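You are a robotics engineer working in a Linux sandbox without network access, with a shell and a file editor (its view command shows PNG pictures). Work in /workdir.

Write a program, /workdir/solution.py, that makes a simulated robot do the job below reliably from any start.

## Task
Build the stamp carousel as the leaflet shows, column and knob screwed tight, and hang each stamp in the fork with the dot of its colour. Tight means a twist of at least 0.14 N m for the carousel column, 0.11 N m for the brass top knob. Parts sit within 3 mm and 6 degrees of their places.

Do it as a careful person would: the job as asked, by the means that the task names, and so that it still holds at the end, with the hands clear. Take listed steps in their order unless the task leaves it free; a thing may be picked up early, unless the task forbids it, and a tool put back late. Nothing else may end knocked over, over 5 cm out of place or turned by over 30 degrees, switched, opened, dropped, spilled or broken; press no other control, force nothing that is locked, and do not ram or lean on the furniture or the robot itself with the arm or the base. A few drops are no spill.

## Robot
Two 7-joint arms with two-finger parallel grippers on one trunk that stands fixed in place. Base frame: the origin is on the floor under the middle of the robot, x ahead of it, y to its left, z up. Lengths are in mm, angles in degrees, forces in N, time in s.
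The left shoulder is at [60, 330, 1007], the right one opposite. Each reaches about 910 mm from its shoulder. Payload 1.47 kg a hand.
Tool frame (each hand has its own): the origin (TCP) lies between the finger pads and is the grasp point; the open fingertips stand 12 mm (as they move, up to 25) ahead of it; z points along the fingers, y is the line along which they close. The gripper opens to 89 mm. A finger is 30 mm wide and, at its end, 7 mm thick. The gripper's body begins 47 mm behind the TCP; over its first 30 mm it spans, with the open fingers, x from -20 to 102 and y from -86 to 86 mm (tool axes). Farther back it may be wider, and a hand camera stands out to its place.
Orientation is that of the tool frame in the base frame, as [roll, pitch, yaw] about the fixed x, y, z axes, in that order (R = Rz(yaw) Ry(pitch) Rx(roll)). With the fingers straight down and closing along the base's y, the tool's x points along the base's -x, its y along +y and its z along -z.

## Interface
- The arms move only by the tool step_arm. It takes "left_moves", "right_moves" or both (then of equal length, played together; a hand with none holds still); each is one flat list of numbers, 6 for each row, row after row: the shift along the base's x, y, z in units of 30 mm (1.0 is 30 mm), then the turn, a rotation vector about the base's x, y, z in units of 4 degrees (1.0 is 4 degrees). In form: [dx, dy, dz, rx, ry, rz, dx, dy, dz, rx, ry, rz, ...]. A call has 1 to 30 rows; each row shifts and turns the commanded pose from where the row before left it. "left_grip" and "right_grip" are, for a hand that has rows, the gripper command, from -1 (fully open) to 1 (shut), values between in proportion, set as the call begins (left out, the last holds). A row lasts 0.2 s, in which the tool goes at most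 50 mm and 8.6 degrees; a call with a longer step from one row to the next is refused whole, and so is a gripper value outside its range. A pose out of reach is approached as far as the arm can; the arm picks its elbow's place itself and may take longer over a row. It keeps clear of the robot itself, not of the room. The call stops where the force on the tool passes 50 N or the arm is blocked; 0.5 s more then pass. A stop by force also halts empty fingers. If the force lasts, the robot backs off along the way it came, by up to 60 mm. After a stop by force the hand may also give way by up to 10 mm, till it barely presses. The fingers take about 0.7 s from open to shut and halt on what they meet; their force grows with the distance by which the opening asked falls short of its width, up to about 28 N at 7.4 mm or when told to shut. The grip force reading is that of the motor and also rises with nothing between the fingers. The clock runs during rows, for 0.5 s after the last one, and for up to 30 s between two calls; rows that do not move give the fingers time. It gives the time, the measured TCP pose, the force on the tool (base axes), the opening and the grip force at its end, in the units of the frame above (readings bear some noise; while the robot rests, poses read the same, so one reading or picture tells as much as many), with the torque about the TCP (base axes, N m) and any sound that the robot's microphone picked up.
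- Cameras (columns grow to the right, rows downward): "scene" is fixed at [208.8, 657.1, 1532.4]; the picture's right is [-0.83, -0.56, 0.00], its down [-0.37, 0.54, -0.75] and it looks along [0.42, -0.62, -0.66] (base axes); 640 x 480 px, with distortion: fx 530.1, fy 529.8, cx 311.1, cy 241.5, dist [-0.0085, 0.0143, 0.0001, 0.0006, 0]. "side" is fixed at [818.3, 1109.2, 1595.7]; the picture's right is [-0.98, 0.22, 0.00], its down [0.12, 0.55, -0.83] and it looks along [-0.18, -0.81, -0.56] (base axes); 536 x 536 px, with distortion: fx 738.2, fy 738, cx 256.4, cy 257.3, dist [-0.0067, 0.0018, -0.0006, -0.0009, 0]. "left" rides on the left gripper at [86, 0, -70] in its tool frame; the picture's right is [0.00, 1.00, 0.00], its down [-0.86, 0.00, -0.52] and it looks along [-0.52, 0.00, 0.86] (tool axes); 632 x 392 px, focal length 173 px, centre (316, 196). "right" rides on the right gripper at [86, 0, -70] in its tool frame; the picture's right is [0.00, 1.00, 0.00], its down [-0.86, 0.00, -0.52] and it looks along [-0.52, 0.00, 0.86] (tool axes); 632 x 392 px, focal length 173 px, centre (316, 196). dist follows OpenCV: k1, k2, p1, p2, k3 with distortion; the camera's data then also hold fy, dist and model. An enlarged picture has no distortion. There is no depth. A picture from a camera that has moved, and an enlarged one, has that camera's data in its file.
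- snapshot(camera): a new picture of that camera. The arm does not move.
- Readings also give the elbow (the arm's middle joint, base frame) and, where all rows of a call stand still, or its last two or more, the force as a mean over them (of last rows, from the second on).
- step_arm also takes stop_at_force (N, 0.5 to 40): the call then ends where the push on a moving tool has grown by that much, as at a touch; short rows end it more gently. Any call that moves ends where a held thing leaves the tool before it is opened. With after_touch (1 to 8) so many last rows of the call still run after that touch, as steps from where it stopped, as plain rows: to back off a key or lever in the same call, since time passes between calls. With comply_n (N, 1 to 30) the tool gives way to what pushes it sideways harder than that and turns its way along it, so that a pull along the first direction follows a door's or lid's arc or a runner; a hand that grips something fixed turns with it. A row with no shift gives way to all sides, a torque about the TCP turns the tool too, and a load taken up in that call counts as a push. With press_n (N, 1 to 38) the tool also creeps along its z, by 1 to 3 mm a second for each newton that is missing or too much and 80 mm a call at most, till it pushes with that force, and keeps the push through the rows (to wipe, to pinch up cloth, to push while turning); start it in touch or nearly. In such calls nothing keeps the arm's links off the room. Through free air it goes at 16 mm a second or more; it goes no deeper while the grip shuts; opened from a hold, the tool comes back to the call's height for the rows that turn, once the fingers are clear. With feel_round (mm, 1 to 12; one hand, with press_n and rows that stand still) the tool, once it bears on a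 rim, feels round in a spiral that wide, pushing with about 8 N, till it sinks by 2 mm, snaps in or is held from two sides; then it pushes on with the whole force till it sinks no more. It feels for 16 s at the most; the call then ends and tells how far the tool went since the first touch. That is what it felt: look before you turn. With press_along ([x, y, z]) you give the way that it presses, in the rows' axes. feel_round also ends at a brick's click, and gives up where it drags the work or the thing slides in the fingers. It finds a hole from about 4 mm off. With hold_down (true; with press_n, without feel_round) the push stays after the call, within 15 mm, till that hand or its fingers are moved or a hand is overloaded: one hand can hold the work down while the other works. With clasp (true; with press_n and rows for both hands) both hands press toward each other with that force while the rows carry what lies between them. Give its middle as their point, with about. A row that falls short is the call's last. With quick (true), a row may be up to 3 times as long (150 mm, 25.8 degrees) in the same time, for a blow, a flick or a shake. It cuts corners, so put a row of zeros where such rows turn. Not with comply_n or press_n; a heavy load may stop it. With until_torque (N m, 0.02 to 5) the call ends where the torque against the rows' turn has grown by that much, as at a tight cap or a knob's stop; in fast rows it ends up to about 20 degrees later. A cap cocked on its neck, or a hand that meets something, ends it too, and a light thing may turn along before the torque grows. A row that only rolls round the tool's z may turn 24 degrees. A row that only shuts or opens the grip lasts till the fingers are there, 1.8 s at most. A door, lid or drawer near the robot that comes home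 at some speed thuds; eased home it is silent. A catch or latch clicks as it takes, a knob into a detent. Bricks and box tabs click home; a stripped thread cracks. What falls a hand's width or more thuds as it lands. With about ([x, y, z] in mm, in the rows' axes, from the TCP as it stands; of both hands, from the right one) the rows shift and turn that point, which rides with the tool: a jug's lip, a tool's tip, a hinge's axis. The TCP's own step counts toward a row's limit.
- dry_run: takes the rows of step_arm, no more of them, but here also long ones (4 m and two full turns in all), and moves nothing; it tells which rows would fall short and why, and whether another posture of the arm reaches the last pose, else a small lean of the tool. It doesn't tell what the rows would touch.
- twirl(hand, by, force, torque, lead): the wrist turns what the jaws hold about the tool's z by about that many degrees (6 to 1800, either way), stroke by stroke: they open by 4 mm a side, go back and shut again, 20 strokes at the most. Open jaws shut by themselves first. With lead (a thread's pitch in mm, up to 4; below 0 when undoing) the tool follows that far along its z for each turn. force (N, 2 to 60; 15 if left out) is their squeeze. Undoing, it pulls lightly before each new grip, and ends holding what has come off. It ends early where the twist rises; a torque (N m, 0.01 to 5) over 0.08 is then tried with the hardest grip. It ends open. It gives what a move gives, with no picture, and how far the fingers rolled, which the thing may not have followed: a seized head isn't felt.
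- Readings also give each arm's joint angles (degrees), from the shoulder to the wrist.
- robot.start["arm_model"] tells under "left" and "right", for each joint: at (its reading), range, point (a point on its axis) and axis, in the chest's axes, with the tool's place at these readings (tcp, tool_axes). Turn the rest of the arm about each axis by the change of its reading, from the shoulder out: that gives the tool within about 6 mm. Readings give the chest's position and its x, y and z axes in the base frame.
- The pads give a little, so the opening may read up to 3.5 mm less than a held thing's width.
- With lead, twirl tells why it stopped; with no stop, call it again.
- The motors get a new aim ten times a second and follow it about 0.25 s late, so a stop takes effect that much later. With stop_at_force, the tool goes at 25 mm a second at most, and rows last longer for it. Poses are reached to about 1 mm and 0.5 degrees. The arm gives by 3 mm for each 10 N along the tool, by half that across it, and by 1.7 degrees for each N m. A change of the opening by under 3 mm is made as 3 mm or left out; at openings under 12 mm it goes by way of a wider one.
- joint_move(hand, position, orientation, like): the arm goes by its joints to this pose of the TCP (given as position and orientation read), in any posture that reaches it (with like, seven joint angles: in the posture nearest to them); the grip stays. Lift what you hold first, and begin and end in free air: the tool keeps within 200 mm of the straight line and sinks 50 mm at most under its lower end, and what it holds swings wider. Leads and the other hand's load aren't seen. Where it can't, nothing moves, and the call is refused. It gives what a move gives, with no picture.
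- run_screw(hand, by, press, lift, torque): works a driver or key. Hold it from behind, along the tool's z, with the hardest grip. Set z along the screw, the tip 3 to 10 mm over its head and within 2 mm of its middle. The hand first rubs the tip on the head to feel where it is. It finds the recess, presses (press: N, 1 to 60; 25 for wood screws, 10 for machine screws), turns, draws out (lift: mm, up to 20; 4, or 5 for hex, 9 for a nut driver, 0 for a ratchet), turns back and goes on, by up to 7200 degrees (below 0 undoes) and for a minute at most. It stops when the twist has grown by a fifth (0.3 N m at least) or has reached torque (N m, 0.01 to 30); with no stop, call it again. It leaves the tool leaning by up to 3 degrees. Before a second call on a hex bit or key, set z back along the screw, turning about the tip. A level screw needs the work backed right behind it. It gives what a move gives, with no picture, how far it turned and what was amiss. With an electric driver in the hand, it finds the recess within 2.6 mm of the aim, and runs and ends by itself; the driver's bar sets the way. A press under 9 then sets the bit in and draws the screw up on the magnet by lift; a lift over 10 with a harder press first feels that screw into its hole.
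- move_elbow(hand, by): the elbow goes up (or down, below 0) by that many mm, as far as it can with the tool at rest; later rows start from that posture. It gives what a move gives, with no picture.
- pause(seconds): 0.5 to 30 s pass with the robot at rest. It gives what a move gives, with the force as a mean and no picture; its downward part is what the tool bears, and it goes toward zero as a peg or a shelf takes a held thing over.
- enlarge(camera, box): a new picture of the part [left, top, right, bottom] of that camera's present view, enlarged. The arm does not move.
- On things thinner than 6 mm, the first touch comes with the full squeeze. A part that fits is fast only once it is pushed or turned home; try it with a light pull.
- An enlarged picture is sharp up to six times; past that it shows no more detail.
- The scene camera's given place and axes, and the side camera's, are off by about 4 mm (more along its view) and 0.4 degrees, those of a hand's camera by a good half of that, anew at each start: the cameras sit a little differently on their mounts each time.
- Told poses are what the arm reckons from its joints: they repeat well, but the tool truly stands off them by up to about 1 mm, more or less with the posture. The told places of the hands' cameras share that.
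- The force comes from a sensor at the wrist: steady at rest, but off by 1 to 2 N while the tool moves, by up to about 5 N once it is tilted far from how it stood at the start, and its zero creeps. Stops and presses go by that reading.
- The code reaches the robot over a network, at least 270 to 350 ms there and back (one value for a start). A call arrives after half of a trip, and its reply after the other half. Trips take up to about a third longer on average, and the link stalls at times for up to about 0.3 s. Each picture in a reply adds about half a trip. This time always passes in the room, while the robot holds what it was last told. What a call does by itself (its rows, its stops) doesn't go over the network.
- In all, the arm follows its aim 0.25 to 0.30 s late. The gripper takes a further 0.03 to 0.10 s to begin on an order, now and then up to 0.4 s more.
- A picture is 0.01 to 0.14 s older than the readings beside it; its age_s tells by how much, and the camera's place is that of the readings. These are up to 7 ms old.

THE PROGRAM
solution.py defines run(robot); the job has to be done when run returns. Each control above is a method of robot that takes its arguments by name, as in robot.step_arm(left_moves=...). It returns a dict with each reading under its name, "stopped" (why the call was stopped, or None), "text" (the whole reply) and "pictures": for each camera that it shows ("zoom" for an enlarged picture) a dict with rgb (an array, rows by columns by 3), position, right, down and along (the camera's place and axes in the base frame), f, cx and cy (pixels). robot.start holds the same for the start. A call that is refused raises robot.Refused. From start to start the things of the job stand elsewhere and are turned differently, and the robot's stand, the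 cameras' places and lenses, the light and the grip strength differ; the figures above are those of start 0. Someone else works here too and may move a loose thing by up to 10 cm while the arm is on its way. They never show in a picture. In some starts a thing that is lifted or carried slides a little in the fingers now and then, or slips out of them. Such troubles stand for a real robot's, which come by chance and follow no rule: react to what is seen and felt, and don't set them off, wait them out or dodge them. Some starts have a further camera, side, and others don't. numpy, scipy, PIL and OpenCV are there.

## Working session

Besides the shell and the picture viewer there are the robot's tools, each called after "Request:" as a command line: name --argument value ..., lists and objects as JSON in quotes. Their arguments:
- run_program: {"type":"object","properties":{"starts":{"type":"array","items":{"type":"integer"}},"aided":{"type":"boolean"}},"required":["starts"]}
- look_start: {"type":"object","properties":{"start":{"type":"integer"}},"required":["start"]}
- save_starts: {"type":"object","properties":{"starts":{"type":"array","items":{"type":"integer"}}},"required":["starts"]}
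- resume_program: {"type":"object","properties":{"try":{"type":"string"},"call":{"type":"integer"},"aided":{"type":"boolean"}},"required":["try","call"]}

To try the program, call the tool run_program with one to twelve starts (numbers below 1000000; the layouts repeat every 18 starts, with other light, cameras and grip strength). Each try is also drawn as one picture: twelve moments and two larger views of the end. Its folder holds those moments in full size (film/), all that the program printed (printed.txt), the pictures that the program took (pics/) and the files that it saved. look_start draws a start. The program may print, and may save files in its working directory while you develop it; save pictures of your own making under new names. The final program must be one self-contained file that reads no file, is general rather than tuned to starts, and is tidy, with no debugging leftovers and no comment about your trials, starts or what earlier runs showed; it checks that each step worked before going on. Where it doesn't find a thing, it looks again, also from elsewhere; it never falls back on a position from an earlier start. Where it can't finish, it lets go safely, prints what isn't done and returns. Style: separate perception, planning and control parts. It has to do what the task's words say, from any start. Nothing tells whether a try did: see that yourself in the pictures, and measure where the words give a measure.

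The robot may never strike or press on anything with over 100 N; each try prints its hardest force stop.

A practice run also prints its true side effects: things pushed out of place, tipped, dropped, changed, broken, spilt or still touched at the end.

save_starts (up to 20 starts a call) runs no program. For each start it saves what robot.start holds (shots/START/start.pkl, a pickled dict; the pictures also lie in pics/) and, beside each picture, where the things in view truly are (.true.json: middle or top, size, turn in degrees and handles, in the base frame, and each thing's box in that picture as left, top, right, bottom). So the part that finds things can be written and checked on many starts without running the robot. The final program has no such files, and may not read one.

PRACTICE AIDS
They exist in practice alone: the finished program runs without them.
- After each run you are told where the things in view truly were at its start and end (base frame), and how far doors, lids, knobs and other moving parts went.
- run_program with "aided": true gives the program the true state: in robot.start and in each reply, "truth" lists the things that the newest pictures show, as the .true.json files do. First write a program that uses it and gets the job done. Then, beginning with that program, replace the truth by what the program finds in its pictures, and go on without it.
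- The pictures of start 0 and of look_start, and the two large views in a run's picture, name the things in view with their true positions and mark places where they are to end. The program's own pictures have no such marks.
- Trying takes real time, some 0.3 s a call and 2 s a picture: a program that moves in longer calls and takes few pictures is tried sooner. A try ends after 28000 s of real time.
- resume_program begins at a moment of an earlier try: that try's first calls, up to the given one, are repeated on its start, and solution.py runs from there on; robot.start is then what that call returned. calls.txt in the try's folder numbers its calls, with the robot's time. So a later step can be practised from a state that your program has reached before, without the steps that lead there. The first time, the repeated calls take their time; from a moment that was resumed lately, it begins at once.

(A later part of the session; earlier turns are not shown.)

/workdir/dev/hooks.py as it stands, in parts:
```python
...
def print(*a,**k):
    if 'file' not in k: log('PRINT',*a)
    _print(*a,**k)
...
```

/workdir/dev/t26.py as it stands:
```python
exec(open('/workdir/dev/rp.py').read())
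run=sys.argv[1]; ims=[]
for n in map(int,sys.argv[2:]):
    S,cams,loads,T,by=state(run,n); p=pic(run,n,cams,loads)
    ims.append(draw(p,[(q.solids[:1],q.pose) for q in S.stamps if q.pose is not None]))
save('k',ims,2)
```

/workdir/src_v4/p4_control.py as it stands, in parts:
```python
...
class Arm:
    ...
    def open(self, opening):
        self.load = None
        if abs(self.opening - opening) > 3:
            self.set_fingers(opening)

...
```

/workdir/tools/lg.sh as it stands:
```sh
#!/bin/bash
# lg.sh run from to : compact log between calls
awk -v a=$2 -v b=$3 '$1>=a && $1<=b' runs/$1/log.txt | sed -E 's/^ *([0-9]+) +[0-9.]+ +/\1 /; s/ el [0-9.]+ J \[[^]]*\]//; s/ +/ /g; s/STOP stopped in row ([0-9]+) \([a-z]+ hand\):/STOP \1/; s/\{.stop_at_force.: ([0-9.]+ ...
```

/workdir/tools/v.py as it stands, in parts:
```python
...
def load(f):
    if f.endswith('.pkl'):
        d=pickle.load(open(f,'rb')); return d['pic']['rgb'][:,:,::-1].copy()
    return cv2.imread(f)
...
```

```bash
cd /workdir; tools/lg.sh 017_start64 190 318 175 | grep -v "^[0-9]* \. .*w 88.8 *$" | grep -v "> park\|> survey"
```

```text
190 . r 16 [ 746.2 -274.2 927.4 -3.2 -0.1] F [0.5 0. 0.5] tw 0.000 w 45.8 
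192 seen yellow stamp 0.63 [ 748.4 -275.2 800. ] -65.6/0.0 ERR [-0.56 0.78 0. ] yaw 0.4 tilt 0
192 > grip yellow stamp [ 0. 0. 82.] -120.0/180.0
193 . r 5 [ 748.6 -275.1 907.1 -5.8 0.2] F [0.4 0.4 0.4] tw 0.000 w 45.8 
194 . r 8 f4.0 [ 748.7 -275.2 881.9 -5.8 0. ] F [0.7 0.4 0.4] tw -0.001 w 45.8 
195 . r 3 [ 748.7 -275.2 882.1 -5.8 0. ] F [0.3 0.5 0.4] tw -0.000 w 45.8 
196 . r 1 {'right_grip': 1.0} [ 748.7 -275.2 882.1 -5.8 0. ] F [0.4 0.6 0.3] tw 0.010 w 23.4 
197 . r 6 [ 748.5 -275.4 898.3 -5.8 0. ] F [ 0.5 0.2 -0.1] tw -0.000 w 23.4 
198 infingers 0.51 before ERR [-0.42 0.55 -0.65] yaw 0.4 tilt 1
198 load yellow stamp d [-0. -0.01 1.12] rot [ 0. 0. -0.12] end [-0. -0.01 1.12] w 23.4 ERR [ 0.23 0.54 -1.92] yaw 0.5 tilt 1
198 < pick True 
198 < fetch [536.6 -76.1 879. ] 14.4/0.0 
198 route 0.1s (748,-275,17) (688,-283,17) (667,-231,17) (677,-184,32) (671,-128,17) (649,-88,40) (605,-109,64) (547,-117,91)
199 . r 28 [ 666.6 -217.2 899.1 24.1 -0.1] F [ 0.5 0.2 -0.1] tw -0.000 w 0.0 STOP 9 the held thing left the tool
199 PRINT Trouble: the yellow stamp slipped out of the fingers
199 > recover
200 . r 13 f6.0 [ 666.2 -217.2 944.9 24.1 0. ] F [0.4 0.1 0.2] tw 0.000 w 0.0 
200 > hang yellow stamp
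200 > review yellow stamp
201 . r 1 {'right_grip': -1.0} [ 666.2 -217.2 944.7 24.1 -0.1] F [ 0.6 -0.1 0.5] tw 0.010 w 88.9 
202 . r 14 [ 463.6 -26.7 1033.8 5.2 15. ] F [0.7 0.5 0.7] tw 0.004 w 88.9 
204 . r 15 [ 517.2 -79.2 1033.3 85. 15. ] F [0.2 0.1 0.7] tw -0.000 w 88.9 
205 near wheel 0.94 d [-0.2 0.02 0. ] ERR [-1.67 0.76 0.5 ] yaw 0.4 tilt 0
205 near yellow stamp 0.10 d [-4.39 18.94 0. ] ERR [-172.93 164.88 104. ] yaw 25.4 tilt 89
205 near green stamp 0.73 d [-0.74 0.25 0. ] ERR [-1.88 -0.17 0. ] yaw 0.4 tilt 0
205 < review None ['yel'] ERR [-1.67 0.76 0.5 ] yaw 0.4 tilt 0
205 > slide_in yellow stamp
205 > fetch yellow stamp 
205 > find yellow stamp
205 > look_round yellow stamp 130
206 . r 9 [ 546.9 -192.3 1031.8 52.4 15. ] F [0.4 0.7 0.6] tw -0.002 w 88.9 
208 . r 15 [ 568.5 -290. 1031.1 -27.6 15. ] F [0.4 0.5 0.5] tw -0.003 w 88.9 
209 seen yellow stamp 0.22 [ 718. -198.4 800. ] 168.3/0.0 ERR [12.98 23.6 25. ] yaw 179.3 tilt 89
209 seen yellow stamp 0.59 [ 695.8 -258.9 810.2] 169.4/88.4 ERR [-2.34 -0.5 -0.75] yaw -179.6 tilt 89
209 seen yellow stamp 0.53 [ 694.1 -258.1 822.2] 77.8/99.1 ERR [-3.12 -0.39 4.39] yaw 88.8 tilt 89
209 < look_round True 
209 > read_label yellow stamp
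209 > drag yellow stamp
210 . r 1 {'right_grip': 1.0} [ 568.5 -290. 1031.1 -27.6 15. ] F [0.5 0.2 0.3] tw -0.008 w 0.0 
211 . r 12 [ 697.3 -248.7 873.8 -30.1 0. ] F [0.6 0.5 0.7] tw -0.000 w 0.0 
212 . r 26 f2.5 [ 697.6 -248.8 846.6 -30.1 0. ] F [0.2 0.4 1. ] tw -0.010 w 0.0 STOP 21 touch
213 . r 3 [ 697.6 -248.8 846.6 -30.1 0. ] F [-0.1 -0.1 2.7] tw -0.000 w 0.0 
214 . r 22 f10.0 [ 675.2 -273.8 848.8 -30.2 0.1] F [0.4 0.1 0.6] tw -0.000 w 0.0 STOP 10 touch
215 . r 6 [ 674.8 -273.8 889.4 -30.1 0.1] F [0.6 0.4 0.2] tw 0.010 w 0.0 
215 < drag True 
215 > find yellow stamp
215 > look_round yellow stamp 130
216 . r 1 {'right_grip': -1.0} [ 674.8 -273.8 889.2 -30.1 0.1] F [0. 0.2 0.4] tw 0.010 w 88.9 
217 . r 13 [ 543.8 -377.9 1030.8 -27.4 15.1] F [0.4 0.1 0.7] tw -0.002 w 88.9 
219 . r 15 [ 521.4 -281.3 1031.8 52.6 15.5] F [0.4 0. 0.7] tw 0.004 w 88.9 
220 seen yellow stamp 0.18 [ 716.8 -210. 800. ] -103.7/0.0 ERR [ 9.82 15.03 25. ] yaw -86.7 tilt 89
220 seen yellow stamp 0.57 [ 693.6 -260.9 810.2] 163.1/88.4 ERR [-2.61 -0.52 -0.75] yaw -179.9 tilt 89
220 seen yellow stamp 0.45 [ 773.6 -212.7 822.2] 168.4/99.1 ERR [30.85 19.7 4.39] yaw -174.6 tilt 89
220 < look_round True 
220 > read_label yellow stamp
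220 > drag yellow stamp
221 . r 1 {'right_grip': 1.0} [ 521.4 -281.3 1031.8 52.6 15.5] F [0.3 0. 0.4] tw 0.001 w 0.0 
222 . r 18 [ 696.7 -251.7 874.6 -15.1 0.1] F [0.5 0.6 0.7] tw -0.000 w 0.0 
223 . r 26 f2.5 [ 697.1 -250.9 846.3 -15.1 0. ] F [ 0.5 -0.1 0.9] tw 0.000 w 0.0 STOP 21 touch
224 . r 3 [ 697.3 -250.9 846.3 -15.1 0.1] F [0.8 0.4 2.9] tw 0.000 w 0.0 
225 . r 22 f10.0 [ 640.2 -307.7 846. -15.1 0.1] F [0.5 0.4 0.6] tw -0.010 w 0.0 
226 . r 6 [ 640.3 -307.8 885.9 -15.1 0.1] F [0.1 0.2 0.5] tw -0.000 w 0.0 
226 < drag True 
226 > find yellow stamp
226 > look_round yellow stamp 130
227 . r 1 {'right_grip': -1.0} [ 640.3 -307.7 886. -15.1 0.1] F [0.3 0.2 0.3] tw -0.000 w 88.9 
228 . r 11 [ 542.6 -381.3 1031.3 -27.2 14.9] F [0.1 0.1 0.6] tw 0.006 w 88.9 
230 . r 15 [ 520.1 -284. 1032.3 52.6 15.1] F [ 0.2 -0.2 0.6] tw -0.001 w 88.9 
231 seen yellow stamp 0.20 [ 702.9 -211.1 800. ] -124.3/0.0 ERR [-0.13 15.93 25. ] yaw -107.3 tilt 89
231 seen yellow stamp 0.39 [ 746.2 -152.4 810.2] -37.2/88.4 ERR [20.86 45.15 -0.75] yaw -20.2 tilt 89
231 seen yellow stamp 0.47 [ 684.3 -259.4 822.2] 67.1/99.1 ERR [-4.48 1.26 4.39] yaw 84.1 tilt 89
231 < look_round True 
231 > read_label yellow stamp
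231 > drag yellow stamp
232 . r 1 {'right_grip': 1.0} [ 520. -284. 1032.2 52.6 15.1] F [ 0.2 -0.1 0.5] tw 0.000 w 0.0 
233 . r 18 [ 689.1 -250.3 891.5 -15. -0.1] F [0.4 0.2 0.5] tw -0.000 w 0.0 
234 . r 26 f2.5 [ 689. -250.2 854.3 -15. -0.1] F [0.4 0.1 1.1] tw -0.010 w 0.0 
235 . r 6 [ 688.8 -250.1 894.2 -15. -0.1] F [0.4 0.5 0.6] tw 0.000 w 0.0 
235 < drag True 
235 > find yellow stamp
235 > look_round yellow stamp 130
236 . r 1 {'right_grip': -1.0} [ 688.7 -250.1 893.9 -15. -0.1] F [0.4 0.4 0.3] tw 0.000 w 88.9 
237 . r 11 [ 590.6 -323.8 1041.4 -27.3 14.9] F [0.1 0.2 0.6] tw 0.002 w 88.9 
239 . r 15 [ 568.5 -226.5 1041.3 52.7 14.9] F [0. 0.4 0.7] tw 0.011 w 88.9 
240 seen yellow stamp 0.18 [ 704.2 -209.5 800. ] -123.4/0.0 ERR [ 1.2 17.47 25. ] yaw -106.4 tilt 89
240 seen yellow stamp 0.59 [ 690.1 -261.9 810.2] 163.1/88.4 ERR [-2.11 0.46 -0.75] yaw -179.9 tilt 89
240 seen yellow stamp 0.45 [ 770.2 -210. 822.2] 171.9/99.1 ERR [31.04 22.11 4.39] yaw -171.1 tilt 89
240 < look_round True 
240 > read_label yellow stamp
240 > drag yellow stamp
241 . r 1 {'right_grip': 1.0} [ 568.5 -226.4 1041.3 52.7 14.9] F [0. 0.2 0.6] tw 0.008 w 0.0 
242 . r 19 [ 693.3 -252.4 874.2 -15. 0. ] F [0.3 0.2 0.5] tw -0.000 w 0.0 
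243 . r 26 f2.5 [ 693.3 -252.1 846.3 -15. 0. ] F [0.4 0.2 1.2] tw -0.010 w 0.0 STOP 22 touch
244 . r 3 [ 693.3 -252.1 846.2 -15. 0. ] F [0.4 0.2 2.9] tw -0.000 w 0.0 
245 . r 22 f10.0 [ 636.2 -308.3 845.5 -14.9 0. ] F [0.5 0.2 0.7] tw -0.000 w 0.0 
246 . r 6 [ 636.7 -309. 885.7 -15. 0. ] F [0.2 0.3 0.3] tw -0.000 w 0.0 
246 < drag True 
246 > find yellow stamp
246 > look_round yellow stamp 130
247 . r 1 {'right_grip': -1.0} [ 636.6 -309. 885.5 -14.9 0. ] F [0.4 0.2 0.5] tw -0.000 w 88.9 
248 . r 12 [ 529.2 -366.6 1031.3 -35.7 15.1] F [0.4 0.2 0.6] tw 0.002 w 88.9 
250 . r 15 [ 522.2 -266.9 1031.8 44.1 14.8] F [0.4 0.1 0.8] tw -0.003 w 88.9 
251 seen yellow stamp 0.19 [ 714.2 -205. 800. ] 166.9/0.0 ERR [15.18 23.98 25. ] yaw -176.1 tilt 89
251 seen yellow stamp 0.59 [ 685.6 -264.3 810.2] 163.4/88.4 ERR [-2.84 0.17 -0.75] yaw -179.6 tilt 89
251 seen yellow stamp 0.49 [ 681. -262.3 822.2] 69.0/99.1 ERR [-4.89 0.79 4.39] yaw 86.0 tilt 89
251 < look_round True 
251 > read_label yellow stamp
251 > drag yellow stamp
252 . r 1 {'right_grip': 1.0} [ 522.2 -266.8 1031.7 44.1 14.8] F [0.3 0. 0.7] tw 0.001 w 0.0 
253 . r 17 [ 688.8 -253.8 874.3 -14.9 -0.1] F [0.5 0.3 0.5] tw -0.010 w 0.0 
254 . r 26 f2.5 [ 688.7 -253.8 846.1 -14.9 -0.1] F [0.4 0.1 0.5] tw -0.010 w 0.0 STOP 21 touch
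255 . r 3 [ 688.9 -253.8 846.1 -14.9 -0.1] F [0.4 0.3 2.6] tw 0.010 w 0.0 
256 . r 22 f10.0 [ 631.6 -311. 845.2 -14.9 -0.1] F [0.3 0.4 0.6] tw -0.010 w 0.0 
257 . r 6 [ 631.4 -310.8 885.5 -14.9 -0.1] F [0.2 0.2 0.4] tw 0.000 w 0.0 
257 < drag True 
257 > find yellow stamp
257 > look_round yellow stamp 130
258 . r 1 {'right_grip': -1.0} [ 631.5 -310.8 885.4 -14.9 -0.1] F [0.3 0.2 0.3] tw 0.000 w 88.9 
259 . r 13 [ 517.4 -354.9 1031.2 -43.4 15.1] F [0.8 0. 0.5] tw -0.002 w 88.9 
261 . r 15 [ 523.3 -254.8 1031.2 36.7 15.2] F [ 0.3 -0.1 0.5] tw -0.000 w 88.9 
262 seen yellow stamp 0.18 [ 708.7 -208.4 800. ] 165.6/0.0 ERR [13.73 22.58 25. ] yaw -177.4 tilt 89
262 seen yellow stamp 0.59 [ 680.1 -267.1 810.2] 163.2/88.4 ERR [-4.27 -0.68 -0.75] yaw -179.8 tilt 89
262 seen yellow stamp 0.40 [ 760.1 -216.2 822.2] 171.2/99.1 ERR [29.03 20.39 4.39] yaw -171.8 tilt 89
262 < look_round True 
262 > read_label yellow stamp
262 > drag yellow stamp
263 . r 16 [ 399.3 -499.6 1130.1 -25.2 0. ] F [0.4 0.2 0.7] tw -0.000 w 88.9 
264 . r joint 0 {'position': [399.3, -499.6, 1130.1], 'orientation': [179.9, 0.0, -25.2], 'like': [-26.56302768758504, 0.0, -0.0, 107.8, 0.0, 91.6, -0.0]} [ 399.4 -499.2 1130.
265 . r 1 {'right_grip': 1.0} [ 399.4 -499.3 1130.5 -25.1 0. ] F [0.3 0.2 0.4] tw -0.000 w 0.0 
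266 . r 21 [ 682.5 -257.7 874.3 -14.9 -0.3] F [0.6 0.2 0.6] tw 0.001 w 0.0 
267 . r 26 f2.5 [ 682.9 -257.2 846.7 -14.9 -0.2] F [0.2 0.5 1. ] tw 0.000 w 0.0 STOP 21 touch
268 . r 3 [ 683. -257.2 846.7 -14.9 -0.2] F [0. 0.4 2.8] tw -0.010 w 0.0 
269 . r 22 f10.0 [ 625.9 -314.4 845.6 -14.9 0.2] F [0.2 0.2 0.5] tw -0.000 w 0.0 
270 . r 6 [ 625.9 -314.4 885.8 -14.8 0.2] F [0.3 0.1 0.5] tw -0.000 w 0.0 
270 < drag True 
270 > find yellow stamp
270 > look_round yellow stamp 130
271 . r 1 {'right_grip': -1.0} [ 625.9 -314.4 885.6 -14.8 0.2] F [0.4 0.3 0.6] tw -0.000 w 88.9 
272 . r 13 [ 512.1 -358.6 1031.5 -42.8 15. ] F [0.4 0.2 0.3] tw -0.008 w 88.9 
274 . r 15 [ 516.9 -258.4 1031.6 37.1 14.9] F [0.4 0.1 0.7] tw -0.005 w 88.9 
275 seen yellow stamp 0.17 [ 706.5 -210. 800. ] 166.4/0.0 ERR [15.5 22.97 25. ] yaw -176.6 tilt 89
275 seen yellow stamp 0.40 [ 760.3 -208.6 810.2] -90.4/88.4 ERR [32.33 24.65 -0.75] yaw -73.4 tilt 89
275 seen yellow stamp 0.39 [ 758. -217.6 822.2] 171.5/99.1 ERR [30.88 20.78 4.39] yaw -171.5 tilt 89
275 < look_round False 
276 . r 12 [ 469.5 -60.2 1119.7 0.2 35. ] F [0.4 0. 0.6] tw -0.000 w 88.9 
278 . r 12 [ 449.3 -330.6 1119.9 0.2 35. ] F [0.4 0.2 0.7] tw -0.009 w 88.9 
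280 . r 10 [ 399.6 -500.3 1130.1 -25. 0.1] F [0.3 0.5 0.4] tw -0.000 w 88.9 
281 . l 10 [ 449.7 329.3 1119.9 -0.1 34.8] F [ 0. 0.5 -0.6] tw -0.027 w 0.0 
283 . l 12 [ 469.4 59.9 1119.7 -0.2 34.8] F [ 0.2 0.4 -0.2] tw -0.021 w 0.0 
284 seen yellow stamp 0.26 [ 699.3 -222.6 800. ] 87.3/0.0 ERR [ 8.31 10.43 25. ] yaw 104.3 tilt 89
284 seen yellow stamp 0.51 [ 760.6 -206.8 810.2] -86.4/88.4 ERR [32.64 23.86 -0.75] yaw -69.4 tilt 89
284 seen yellow stamp 0.48 [ 758.4 -220.3 822.2] 170.4/99.1 ERR [31.37 18.79 4.39] yaw -172.6 tilt 89
284 > look_round yellow stamp 30
285 . l 17 [ 399.8 500.6 1129.8 24.8 0.3] F [-0.4 0.9 0.4] tw -0.001 w 0.0 
286 . r 20 [ 697.5 -265.1 928.2 -39.4 14.8] F [0.2 0.3 0.3] tw -0.005 w 88.9 
288 . r 16 [ 657.5 -186.5 937.4 40.3 15.1] F [-0.2 0.2 0.5] tw -0.002 w 88.9 
289 seen yellow stamp 0.27 [ 693.6 -218.4 800. ] -102.1/0.0 ERR [ 2.64 14.63 25. ] yaw -85.1 tilt 89
289 seen yellow stamp 0.61 [ 678.9 -268.7 810.2] 163.4/88.4 ERR [-1.53 -0.22 -0.75] yaw -179.6 tilt 89
289 seen yellow stamp 0.50 [ 681.8 -269.2 822.2] 76.3/99.1 ERR [-0.56 -0.7 4.39] yaw 93.3 tilt 89
289 < look_round True 
289 > read_label yellow stamp
289 > drag yellow stamp
290 . r 1 {'right_grip': 1.0} [ 657.4 -186.5 937.4 40.3 15.1] F [0. 0.1 0.6] tw -0.006 w 0.0 
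291 . r 14 [ 681.5 -258.6 874.7 -14.7 -0.1] F [0.3 0.2 0.4] tw 0.000 w 0.0 
292 . r 26 f2.5 [ 681.8 -258.9 846.9 -15.2 -0.1] F [0.1 0.1 1.1] tw 0.000 w 0.0 STOP 21 touch
293 . r 3 [ 681.9 -258.8 846.8 -15.2 -0.1] F [0. 0. 2.8] tw 0.000 w 0.0 
294 . r 22 f10.0 [ 625. -315.6 845.7 -15.2 -0.1] F [0.3 0.3 0.3] tw 0.000 w 0.0 
295 . r 6 [ 624.9 -315.8 886.2 -15.2 -0.1] F [0.4 0.5 0.4] tw 0.010 w 0.0 
295 < drag True 
295 > find yellow stamp
295 > look_round yellow stamp 130
296 . r 1 {'right_grip': -1.0} [ 624.9 -315.8 885.9 -15.2 -0.1] F [0.1 0.3 0.3] tw 0.000 w 88.9 
297 . r 13 [ 506.3 -345.6 1030.7 -50. 15. ] F [0. 0.1 0.5] tw -0.002 w 88.9 
299 . r 15 [ 524.4 -246.8 1031.6 30.1 14.9] F [ 0.1 -0.4 0.3] tw -0.006 w 88.9 
300 seen yellow stamp 0.19 [ 688.1 -218.5 800. ] -121.1/0.0 ERR [ 0.08 16.5 25. ] yaw -104.1 tilt 89
300 seen yellow stamp 0.59 [ 675.2 -271. 810.2] 164.0/88.4 ERR [-2.64 -0.4 -0.75] yaw -179.0 tilt 89
300 seen yellow stamp 0.51 [ 670.9 -269.7 822.2] 69.9/99.1 ERR [-4.6 -0.4 4.39] yaw 86.9 tilt 89
300 < look_round True 
300 > read_label yellow stamp
300 > drag yellow stamp
301 . r 1 {'right_grip': 1.0} [ 524.3 -246.8 1031.6 30.1 14.9] F [ 0. -0.1 0.5] tw 0.003 w 0.0 
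302 . r 15 [ 677.5 -260.9 874.2 -14.9 0.2] F [0.3 0.1 0.4] tw -0.000 w 0.0 
303 . r 26 f2.5 [ 678. -260.9 846.7 -14.9 0.1] F [0.1 0.3 1.3] tw -0.010 w 0.0 STOP 20 touch
304 . r 3 [ 678.2 -260.9 846.7 -14.9 0.1] F [0.3 0.2 2.9] tw -0.010 w 0.0 
305 . r 22 f10.0 [ 621. -317.9 846.2 -14.9 0.2] F [0.5 0.4 0.6] tw -0.000 w 0.0 
306 . r 6 [ 621.2 -317.5 885.7 -14.9 0.1] F [ 0.5 -0.1 0.1] tw -0.000 w 0.0 
306 < drag True 
306 > find yellow stamp
306 > look_round yellow stamp 130
307 . r 1 {'right_grip': -1.0} [ 621.1 -317.7 885.6 -14.9 -0.1] F [0.3 0.1 0.7] tw 0.000 w 88.9 
308 . r 13 [ 504.1 -354.4 1031.6 -46.9 15. ] F [0.4 0.2 0.7] tw -0.007 w 88.9 
310 . r 15 [ 516.2 -255.5 1031.7 33. 15. ] F [-0.1 0. 0.5] tw -0.004 w 88.9 
311 seen yellow stamp 0.21 [ 684. -221.7 800. ] -121.7/0.0 ERR [-1.05 15.29 25. ] yaw -104.7 tilt 89
311 seen yellow stamp 0.34 [ 754. -203.7 810.2] -83.3/88.4 ERR [32.27 28.94 -0.75] yaw -66.3 tilt 89
311 seen yellow stamp 0.50 [ 667.9 -271.3 822.2] 70.0/99.1 ERR [-4.56 0.05 4.39] yaw 87.0 tilt 89
311 < look_round True 
311 > read_label yellow stamp
311 > pick yellow stamp T(right to [15. 30.] lean 99 [367. 187. 822.])False 
312 . r 1 {'right_grip': -0.03370786516853941} [ 516.1 -255.5 1031.6 33. 15. ] F [ 0. -0.1 0.5] tw 0.000 w 45.8 
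313 . r 14 [ 687.4 -217.2 887.4 69.9 29.8] F [0.1 0.1 0.5] tw 0.006 w 45.8 
315 seen yellow stamp 0.52 [ 673.7 -272.8 822.2] 75.0/99.1 ERR [-1.87 -0.48 4.39] yaw 92.0 tilt 89
315 < pick False 
315 PRINT Trouble: the yellow stamp could not be taken
315 > recover
316 . r 13 f6.0 [ 687. -217.1 932.9 69.9 29.8] F [0.1 0.2 0.3] tw -0.001 w 45.8 
316 > hang yellow stamp
316 > slide_in yellow stamp
316 > fetch yellow stamp 
316 > read_label yellow stamp
316 > drag yellow stamp
317 . r 1 {'right_grip': 1.0} [ 686.9 -217.1 932.6 69.9 29.8] F [0.1 0. 0.3] tw 0.004 w 0.0 
318 . r 18 [ 676.1 -263.9 892.6 -15. -0.2] F [0.3 0.3 0.7] tw 0.000 w 0.0 
```

```bash
cd /workdir; tools/lg.sh 017_start64 318 372 165 | grep -v "^[0-9]* \. .*w 88.[89] *$" | grep -v "> park\|> survey"; python3 dev/t26.py 017_start64 207 209 289 315 2>&1 | tail -3
```

```text
318 . r 18 [ 676.1 -263.9 892.6 -15. -0.2] F [0.3 0.3 0.7] tw 0.000 w 0.0 
319 . r 26 f2.5 [ 676.1 -263.5 854.2 -15. -0.3] F [0.1 0. 0.8] tw -0.010 w 0.0 
320 . r 6 [ 677. -263.7 894.7 -15. -0.2] F [0.4 0.3 0.6] tw 0.000 w 0.0 
320 < drag True 
320 > find yellow stamp
320 > look_round yellow stamp 130
325 seen yellow stamp 0.33 [ 673.1 -235.9 800. ] 61.0/0.0 ERR [-11.9 1.07 25. ] yaw 78.0 tilt 89
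325 seen yellow stamp 0.60 [ 671.5 -272.5 810.2] 163.8/88.4 ERR [-3.17 0.02 -0.75] yaw -179.2 tilt 89
325 seen yellow stamp 0.54 [ 668.7 -271. 822.2] 70.9/99.1 ERR [-4.35 0.51 4.39] yaw 87.9 tilt 89
325 < look_round True 
325 > read_label yellow stamp
325 > pick yellow stamp T(right to [-30. -25.] lean 88 [486. 171. 810.])False 
326 . r 1 {'right_grip': -0.03370786516853941} [ 566.6 -209.3 1041.8 38.3 15. ] F [ 0.4 -0.2 0.6] tw -0.004 w 45.5 
327 . r 30 [ 686.9 -218.6 886.8 -106. -25.1] F [0. 0.1 0.5] tw -0.002 w 45.5 
329 seen yellow stamp 0.32 [ 746.2 -186.2 810.2] -62.5/88.4 ERR [28.44 33.72 -0.75] yaw -45.5 tilt 89
329 > find yellow stamp
329 > look_round yellow stamp 130
330 . r 1 {'right_grip': -1.0} [ 687. -218.6 886.9 -106. -25.1] F [0. 0.1 0.8] tw -0.013 w 88.5 
331 . r 18 [ 559.3 -304.8 1031.9 -44. 15. ] F [0.3 0.1 0.3] tw -0.011 w 88.5 
333 . r 15 [ 566. -205.4 1031.9 35.9 14.9] F [ 0.3 -0.2 0.8] tw -0.005 w 88.5 
334 seen yellow stamp 0.20 [ 685. -219. 800.] -119.2/0.0 ERR [-0.02 17.96 25. ] yaw -102.2 tilt 89
334 seen yellow stamp 0.58 [ 671.3 -271.8 810.2] 164.0/88.4 ERR [-3.46 0.73 -0.75] yaw -179.0 tilt 89
334 seen yellow stamp 0.54 [ 668.5 -270.8 822.2] 71.3/99.1 ERR [-4.77 0.78 4.39] yaw 88.3 tilt 89
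334 < look_round True 
334 < pick False 
334 > read_label yellow stamp
334 > pick yellow stamp T(right to [135. -20.] lean 88 [383. 250. 810.])False 
335 . r 16 [ 399.5 -499.5 1130. -25.1 0.2] F [0.8 0.3 0.3] tw -0.010 w 88.5 
336 . r joint 0 {'position': [399.5, -499.5, 1130.0], 'orientation': [-179.9, -0.2, -25.1], 'like': [-26.554934801540764, 0.0, -0.0, 108.2, 0.0, 90.7, -0.0]} [ 399.4
337 . r 1 {'right_grip': -0.03370786516853941} [ 399.4 -499.3 1129.8 -25. 0.5] F [0. 0.1 0.5] tw -0.000 w 46.5 
338 . r 23 [ 687.3 -216.6 887.7 -106.1 -20.1] F [0.5 0.3 0.6] tw 0.001 w 46.5 
340 seen yellow stamp 0.36 [ 726.7 -162.3 810.2] -36.4/88.4 ERR [19.71 44.9 -0.75] yaw -19.4 tilt 89
340 > find yellow stamp
340 > look_round yellow stamp 130
345 seen yellow stamp 0.19 [ 689.6 -223.3 800. ] 89.6/0.0 ERR [ 4.56 13.66 25. ] yaw 106.6 tilt 89
345 seen yellow stamp 0.59 [ 672. -272.9 810.2] 164.0/88.4 ERR [-2.8 -0.36 -0.75] yaw -179.0 tilt 89
345 seen yellow stamp 0.54 [ 669.3 -271.4 822.2] 71.2/99.1 ERR [-3.95 0.16 4.39] yaw 88.2 tilt 89
345 < look_round True 
345 < pick False 
345 > read_label yellow stamp
345 > pick yellow stamp T(right to [-30. -25.] lean 88 [486. 171. 810.])False 
346 . r 1 {'right_grip': -0.03370786516853941} [ 568.1 -202.3 1031.9 34.6 15. ] F [0.3 0.2 0.9] tw -0.001 w 45.8 
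347 . r 29 [ 688.9 -217.4 886.5 -105.9 -24.9] F [0.5 0. 0.4] tw -0.002 w 45.8 
349 seen yellow stamp 0.35 [ 731.1 -166.3 810.2] -41.1/88.4 ERR [21.76 42.83 -0.75] yaw -24.1 tilt 89
349 > find yellow stamp
349 > look_round yellow stamp 130
354 seen yellow stamp 0.20 [ 685.5 -219.2 800. ] -120.6/0.0 ERR [ 0.46 17.76 25. ] yaw -103.6 tilt 89
354 seen yellow stamp 0.60 [ 672. -272.4 810.2] 163.9/88.4 ERR [-2.71 0.1 -0.75] yaw -179.1 tilt 89
354 seen yellow stamp 0.53 [ 668.7 -271. 822.2] 70.6/99.1 ERR [-4.14 0.49 4.39] yaw 87.6 tilt 89
354 < look_round True 
354 < pick False 
354 > read_label yellow stamp
354 > pick yellow stamp T(right to [15. 25.] lean 88 [366. 187. 810.])False 
355 . r 1 {'right_grip': -0.03370786516853941} [ 562.2 -215.9 1031. 41.9 15. ] F [0.3 0.2 0.7] tw -0.002 w 45.5 
356 . r 13 [ 687.9 -217.4 886.9 73.7 25. ] F [0.3 0.1 0.6] tw -0.009 w 45.5 
358 seen yellow stamp 0.69 [ 672.5 -272. 810.2] 163.6/88.4 ERR [-2.03 0.44 -0.75] yaw -179.4 tilt 89
358 > grip yellow stamp [-60.3 0. -4.6] -90.0/66.6
359 . r 5 [ 688. -217.5 866.9 73.7 25. ] F [0.4 0.4 0.7] tw -0.009 w 45.5 
360 . r 10 f4.0 [ 688.4 -217.4 831.6 73.7 25. ] F [0.2 0.2 0.7] tw -0.005 w 45.5 
361 . r 3 [ 688.3 -217.4 831.4 73.7 25. ] F [0. 0.1 0.5] tw -0.007 w 45.5 
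362 . r 1 {'right_grip': 1.0} [ 688.3 -217.4 831.5 73.7 25. ] F [0.3 0.3 0.6] tw 0.003 w 24.1 
363 . r 6 [ 688.4 -217. 847.7 73.7 25. ] F [0.5 0.1 0.2] tw 0.001 w 24.1 
364 infingers 0.52 before ERR [-1.79 -0.85 -0.38] yaw 179.3 tilt 89
364 load yellow stamp d [-0.33 -0. 0.71] rot [0. 0. 0.] end [-0.33 -0. 0.71] w 24.1 ERR [-1.24 -0.07 -1.23] yaw 179.6 tilt 89
364 < pick True 
364 > set_down [365.8 186.7 810.2] 105.0/88.4
364 route 0.4s (688,-217,15) (696,-148,62) (691,-58,62) (686,30,62) (651,103,51) (610,161,15) (515,181,15) (420,201,16)
365 . r 30 [549.2 174.8 847.3 29.1 25.1] F [0.2 0.3 0.2] tw 0.000 w 24.1 
366 . r 10 [421.4 201.7 848.3 15.3 24.9] F [0.4 0.2 0.2] tw -0.004 w 24.1 
367 infingers 0.60 before ERR [-2.87 -0.72 -0.51] yaw -178.1 tilt 85
367 load yellow stamp d [-0.78 0. 1.69] rot [ 0. -0. -0.] end [-0.78 0. 1.69] w 24.1 ERR [-1.85 -0.43 -2.46] yaw -173.9 tilt 85
368 . r 4 [421.4 201.7 848.3 15.3 24.9] F [0.3 0.2 0.3] tw 0.004 w 24.1 
369 . r 5 f3.0 [421.2 202.1 838.9 15.3 24.9] F [0.2 0.3 0.4] tw -0.007 w 24.1 
370 . r 30 f2.5 [421. 201.9 830.5 15.3 24.9] F [0.2 0.2 0.9] tw -0.005 w 24.1 STOP 12 touch
370 > release
371 . r 1 {'right_grip': -0.03370786516853941} [421.1 201.9 830.5 15.3 24.9] F [0.2 0.1 0.6] tw -0.005 w 45.5 ('heard', 'thud') 
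372 . r 6 [420.8 201.8 865.7 15.3 24.9] F [0.7 0.4 0.5] tw -0.000 w 45.5 
372 > find yellow stamp
372 > look_round yellow stamp 130
```

View /workdir/view/k.png

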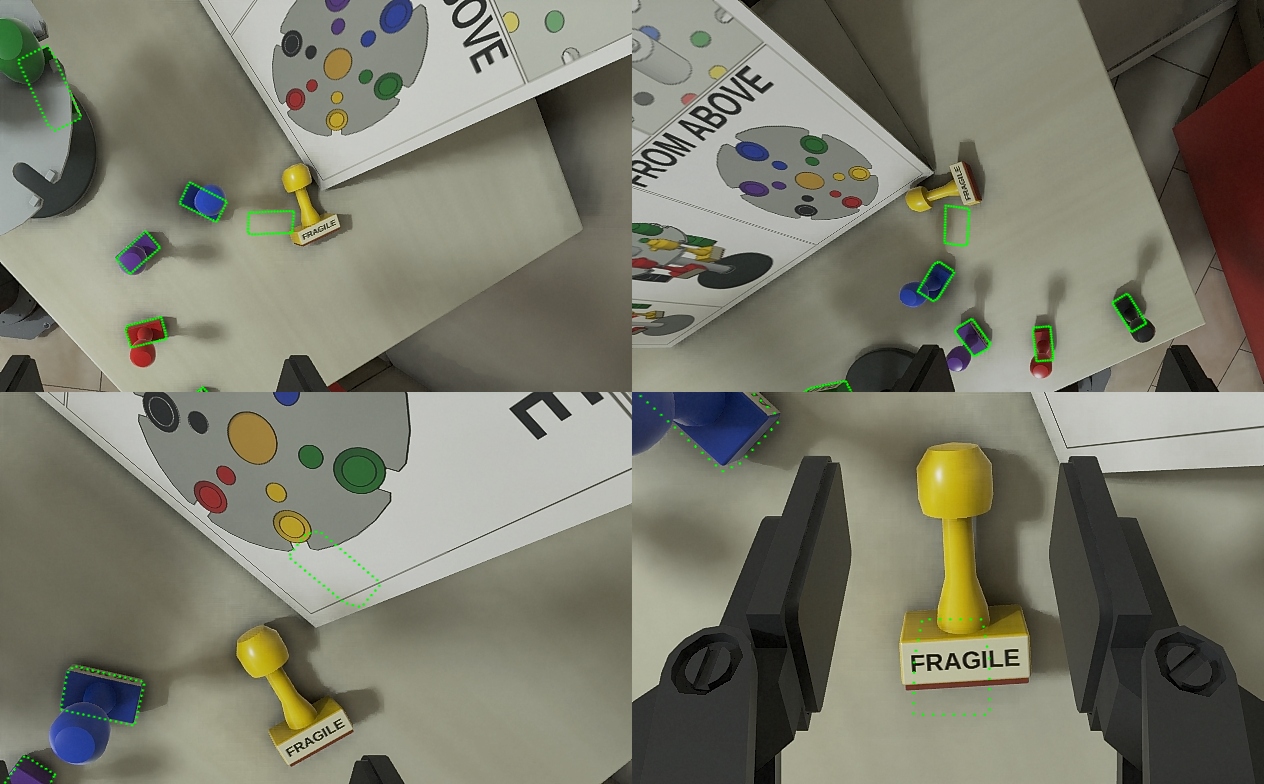

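```bash
cd /workdir; for s in 55 57 58 59 62 54 61; do echo "== $s"; grep -h "hanging\|FINAL" runs/017_start$s/log.txt | sed -E 's/^ *([0-9]+) +[0-9.]+ +/\1 /; s/ stamp//; s/ +/ /g' | awk '/hanging/{printf "%s %s sh%s mis%s err%s | ", $1,$3,$5,$9,$(NF-2)} /FINAL/{f=f" "$3":"$(NF-1)} END{print ""; print f}'; done
```

```text
== 55
260 red sh50.6 mis2.1 err-0.3 | 292 yellow sh42.1 mis0.6 err0.1 | 324 green sh41.7 mis-1.5 err-0.0 | 360 blue sh43.4 mis2.4 err0.1 | 396 purple sh41.0 mis0.7 err0.6 | 428 black sh47.5 mis-0.7 err0.1 | 
 red:0. yellow:0. green:0. blue:0. purple:0. black:0.
== 57
196 green sh52.4 mis1.0 err-0.1 | 228 blue sh46.0 mis0.1 err-0.5 | 264 purple sh44.6 mis-0.3 err0.2 | 297 black sh51.7 mis0.5 err0.3 | 329 red sh57.0 mis-0.0 err-0.0 | 360 yellow sh35.1 mis0.4 err-0.0 | 
 red:0. yellow:0. green:0. blue:0. purple:0. black:0.
== 58
183 yellow sh43.9 mis1.3 err-0.2 | 216 green sh45.8 mis8.9 err0.3 | 225 green sh50.5 mis8.9 err0.4 | 246 green sh51.5 mis25.1 err-0.7 | 253 green sh51.2 mis25.1 err-0.7 | 275 green sh38.3 mis26.6 err-0.5 | 308 blue sh48.6 mis-0.8 err-0.4 | 343 purple sh44.5 mis-0.0 err0.2 | 376 black sh52.6 mis0.1 err0.3 | 407 red sh49.3 mis0.0 err0.2 | 414 yellow sh29.3 mis3.8 err-1.0 | 435 yellow sh29.9 mis-1.8 err0.4 | 441 green sh41.5 mis29.1 err0.4 | 462 green sh33.9 mis0.6 err0.2 | 
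 red:0. yellow:0. green:0. blue:0. purple:0. black:0.
== 59
196 black sh40.3 mis-1.0 err0.4 | 228 red sh47.1 mis-1.3 err0.1 | 259 yellow sh54.3 mis-1.2 err-0.3 | 291 green sh53.2 mis0.0 err0.0 | 325 blue sh37.8 mis-0.9 err-0.2 | 359 purple sh39.4 mis-1.1 err0.4 | 
 red:0. yellow:0. green:0. blue:0. purple:0. black:0.
== 62
196 black sh57.4 mis1.5 err0.0 | 229 red sh54.7 mis-0.6 err-0.3 | 261 yellow sh41.2 mis-0.9 err-0.3 | 293 green sh52.3 mis-1.1 err0.4 | 327 blue sh49.7 mis-0.5 err-0.1 | 359 purple sh37.5 mis-1.2 err-0.6 | 
 red:0. yellow:0. green:0. blue:0. purple:0. black:0.
== 54
183 green sh49.3 mis0.0 err0.3 | 215 blue sh43.7 mis-1.3 err0.5 | 270 purple sh41.1 mis-0.5 err-0.2 | 302 black sh47.8 mis-1.5 err-0.1 | 337 red sh64.9 mis-0.9 err-0.2 | 372 yellow sh30.7 mis0.6 err0.4 | 
 red:0. yellow:0. green:0. blue:0. purple:0. black:0.
== 61
186 purple sh38.8 mis1.3 err-0.5 | 220 blue sh31.8 mis0.9 err-0.5 | 253 green sh40.0 mis1.9 err-0.4 | 285 yellow sh35.2 mis1.3 err0.0 | 292 yellow sh31.5 mis1.8 err0.5 | 328 red sh43.0 mis0.9 err-0.3 | 359 black sh55.7 mis-2.1 err-0.1 | 
 red:0. yellow:0. green:0. blue:0. purple:0. black:0.
```

```bash
cd /workdir; for s in 54 64; do grep -B3 "did not get there" runs/017_start$s/log.txt | sed -E 's/ +/ /g' | cut -c1-220; done; echo; grep -B14 "wheel was not felt" runs/017_start60/log.txt | sed -E 's/ +/ /g; s/ el [0-9.]+ J \[[^]]*\]//' | cut -c1-200
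```

```text
 235 800.1 > read_label purple stamp
 235 800.1 > park
 236 802.1 . r step_ 23 [ 650.1 -87.5 1052.8 45.8 0.2] F [-0.2 0.3 -0.7] tw 0.010 w 45.5 el 1155.0 J [175. -94. -65. 109. -3.] 
 236 802.1 PRINT Trouble: the right hand did not get there (None)
--
 237 804.3 . r step_ 14 {'stop_at_force': 6.0} [ 642.9 -91.5 1073.2 45.8 0. ] F [-0.1 0.1 -1.1] tw 0.010 w 45.5 el 1162.9 J [176. -94. -64. 112. -4.] 
 237 804.3 > park
 238 805.3 . r step_ 19 [ 639.5 -92.9 1081. 45.8 0.4] F [ 0. -0.2 -0.9] tw 0.010 w 45.5 el 1167.0 J [175. -93. -64. 112. -4.] 
 238 805.3 PRINT Trouble: the right hand did not get there (None)
 450 1334.9 < fetch [563.6 17.8 879. ] 133.9/0.0 
 450 1334.9 route 0.2s (624,-159,16) (651,-125,16) (658,-86,16) (654,-51,35) (648,-15,24) (643,20,24) (626,44,53) (595,48,91)
 451 1339.2 . r step_ 21 [647.2 -6.9 899.5 37.2 0.3] F [0.4 0.4 0.5] tw 0.000 w 24.1 el 1085.0 J [175. -91. -76. 97. 17.] 
 451 1339.2 PRINT Trouble: the right hand did not get there (None)

 418 1191.1 . l step_ 1 {'left_grip': -0.03370786516853941} [ 644.3 -116.3 939. -3.1 14.8] F [ 0.2 0.9 -0.5] tw -0.007 w 45.5 
 419 1193.8 . l step_ 9 [ 671.1 6. 1009.5 -25.7 20. ] F [ 0. 0.7 -0.5] tw -0.009 w 45.5 
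 419 1193.8 > grip purple stamp [-25.9 0. 80.6] 87.2/160.0
 420 1195.8 . l step_ 5 [671.2 6. 989. -25.6 19.9] F [ 0.3 0.4 -0.3] tw -0.006 w 45.5 
 421 1198.3 . l step_ 8 {'stop_at_force': 4.0} [671.4 6.2 963.9 -26.1 19.9] F [ 0.2 0.6 -0.3] tw 0.010 w 45.5 
 422 1199.7 . l step_ 3 [671.5 6.2 964.1 -26.1 20. ] F [ 0.1 0.7 -0.1] tw -0.001 w 45.5 
 423 1201.2 . l step_ 1 {'left_grip': 1.0} [671.5 6.2 964.2 -26.1 20. ] F [ 0.4 0.7 -0.2] tw 0.004 w 23.9 
 424 1202.9 . l step_ 4 {'stop_at_force': 6.0} [671.7 6.3 969.1 -26.1 20. ] F [ 0.2 0.6 -1. ] tw 0.010 w 23.9 
 425 1202.9 infingers 0.40 before ERR [-1.43 1.4 -1.01] yaw -1.2 tilt 0
 425 1202.9 load purple stamp d [-1.75 0.01 4.81] rot [ 4.68 -0.02 -12.84] end [-1.75 0. 4.81] w 23.9 ERR [-0.78 1.11 -6.12] yaw 12.6 tilt 0
 425 1202.9 > put_home purple stamp
 426 1205.8 . l step_ 6 [676.3 3.5 975.9 -42.7 20. ] F [ 0.5 0.8 -0.6] tw 0.005 w 23.9 
 427 1209.1 . l step_ 12 {'stop_at_force': 1.7} [671. 5.9 976.1 -42.7 20.1] F [ 1.9 0. -0.2] tw 0.018 w 23.9 
 428 1212.8 . l step_ 14 {'stop_at_force': 2.0} [671.2 5.7 964.2 -42.7 20. ] F [ 0.5 0.6 -0.1] tw 0.001 w 23.9 
 428 1212.8 PRINT Trouble: the wheel was not felt under the purple stamp's head
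```

```bash
cd /workdir; cat > dev/t28.py <<'E'
import pickle,glob,sys,numpy as np
w=lambda a,m=360:(a+m/2)%m-m/2
for run in sys.argv[1:]:
    H={}
    for f in sorted(glob.glob('runs/%s/st/p*.pkl'%run)):
        T=pickle.load(open(f,'rb'))['truth']; W=T.get('carousel wheel')
        if not W or W['centre'][2]<930: continue
        for n,t in T.items():
            if 'office' in n and abs(t['centre'][2]-916)<1.1:
                v=int(round(w(t['yaw']-W['yaw'],60))); h=H.setdefault(n[:3],[])
                if not h or h[-1][1]!=v: h.append((int(f[-8:-4]),v))
    print(run[-2:],' | '.join(n+' '+','.join('%d'%v for c,v in h[-8:]) for n,h in H.items()))
E
python3 dev/t28.py $(ls runs | grep 017_)
```

```text
54 gre 0,1,2,3 | blu -2,-1,0,1 | pur 0 | bla -1,-2 | red -1 | yel 0
55 red 2,3,4,6 | yel 1,2,4 | gre -1,0 | blu 2 | pur 0 | bla -1
56 
57 gre 1,3,5,4 | blu 1,0,1,3 | pur -1,0,1 | bla 0,1,0 | red 0 | yel 0
58 yel 2,1,2,3,5,-2 | gre 9,26,27,28,29,28,29,0 | blu 0,1 | pur 0,-1,0,-1 | bla 0,-1,0,-1 | red 0,-1,0,-1
59 bla -1,0,1,2,3 | red -1,0,1,2 | yel -1,0,1 | gre 0,1 | blu -1 | pur -1
60 pur 0,1,3,0 | bla 0,1,2,1 | red 1,3,2,3 | yel -2,-1,-2 | gre 0,-1,0 | blu -1,-2
61 pur 2,1,0 | blu 1,0,-2 | gre 2,1 | yel 1 | red 1 | bla -2
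62 bla 1,2,1,2,5,4 | red 0,-1,0,2,1 | yel -1,1,0 | gre -2,-1 | blu 0,-1 | pur -1
63 bla 1,0,-1 | pur 1,0,-1,-3,-2 | blu 0,-2 | gre 0,-1,0 | yel 0 | red 0
64 gre 1 | red 1 | blu -1 | bla 0 | pur -1
65 red -1,0,2 | yel -1,0,1 | gre -1,0,-1 | blu 0 | pur -2 | bla 0
```

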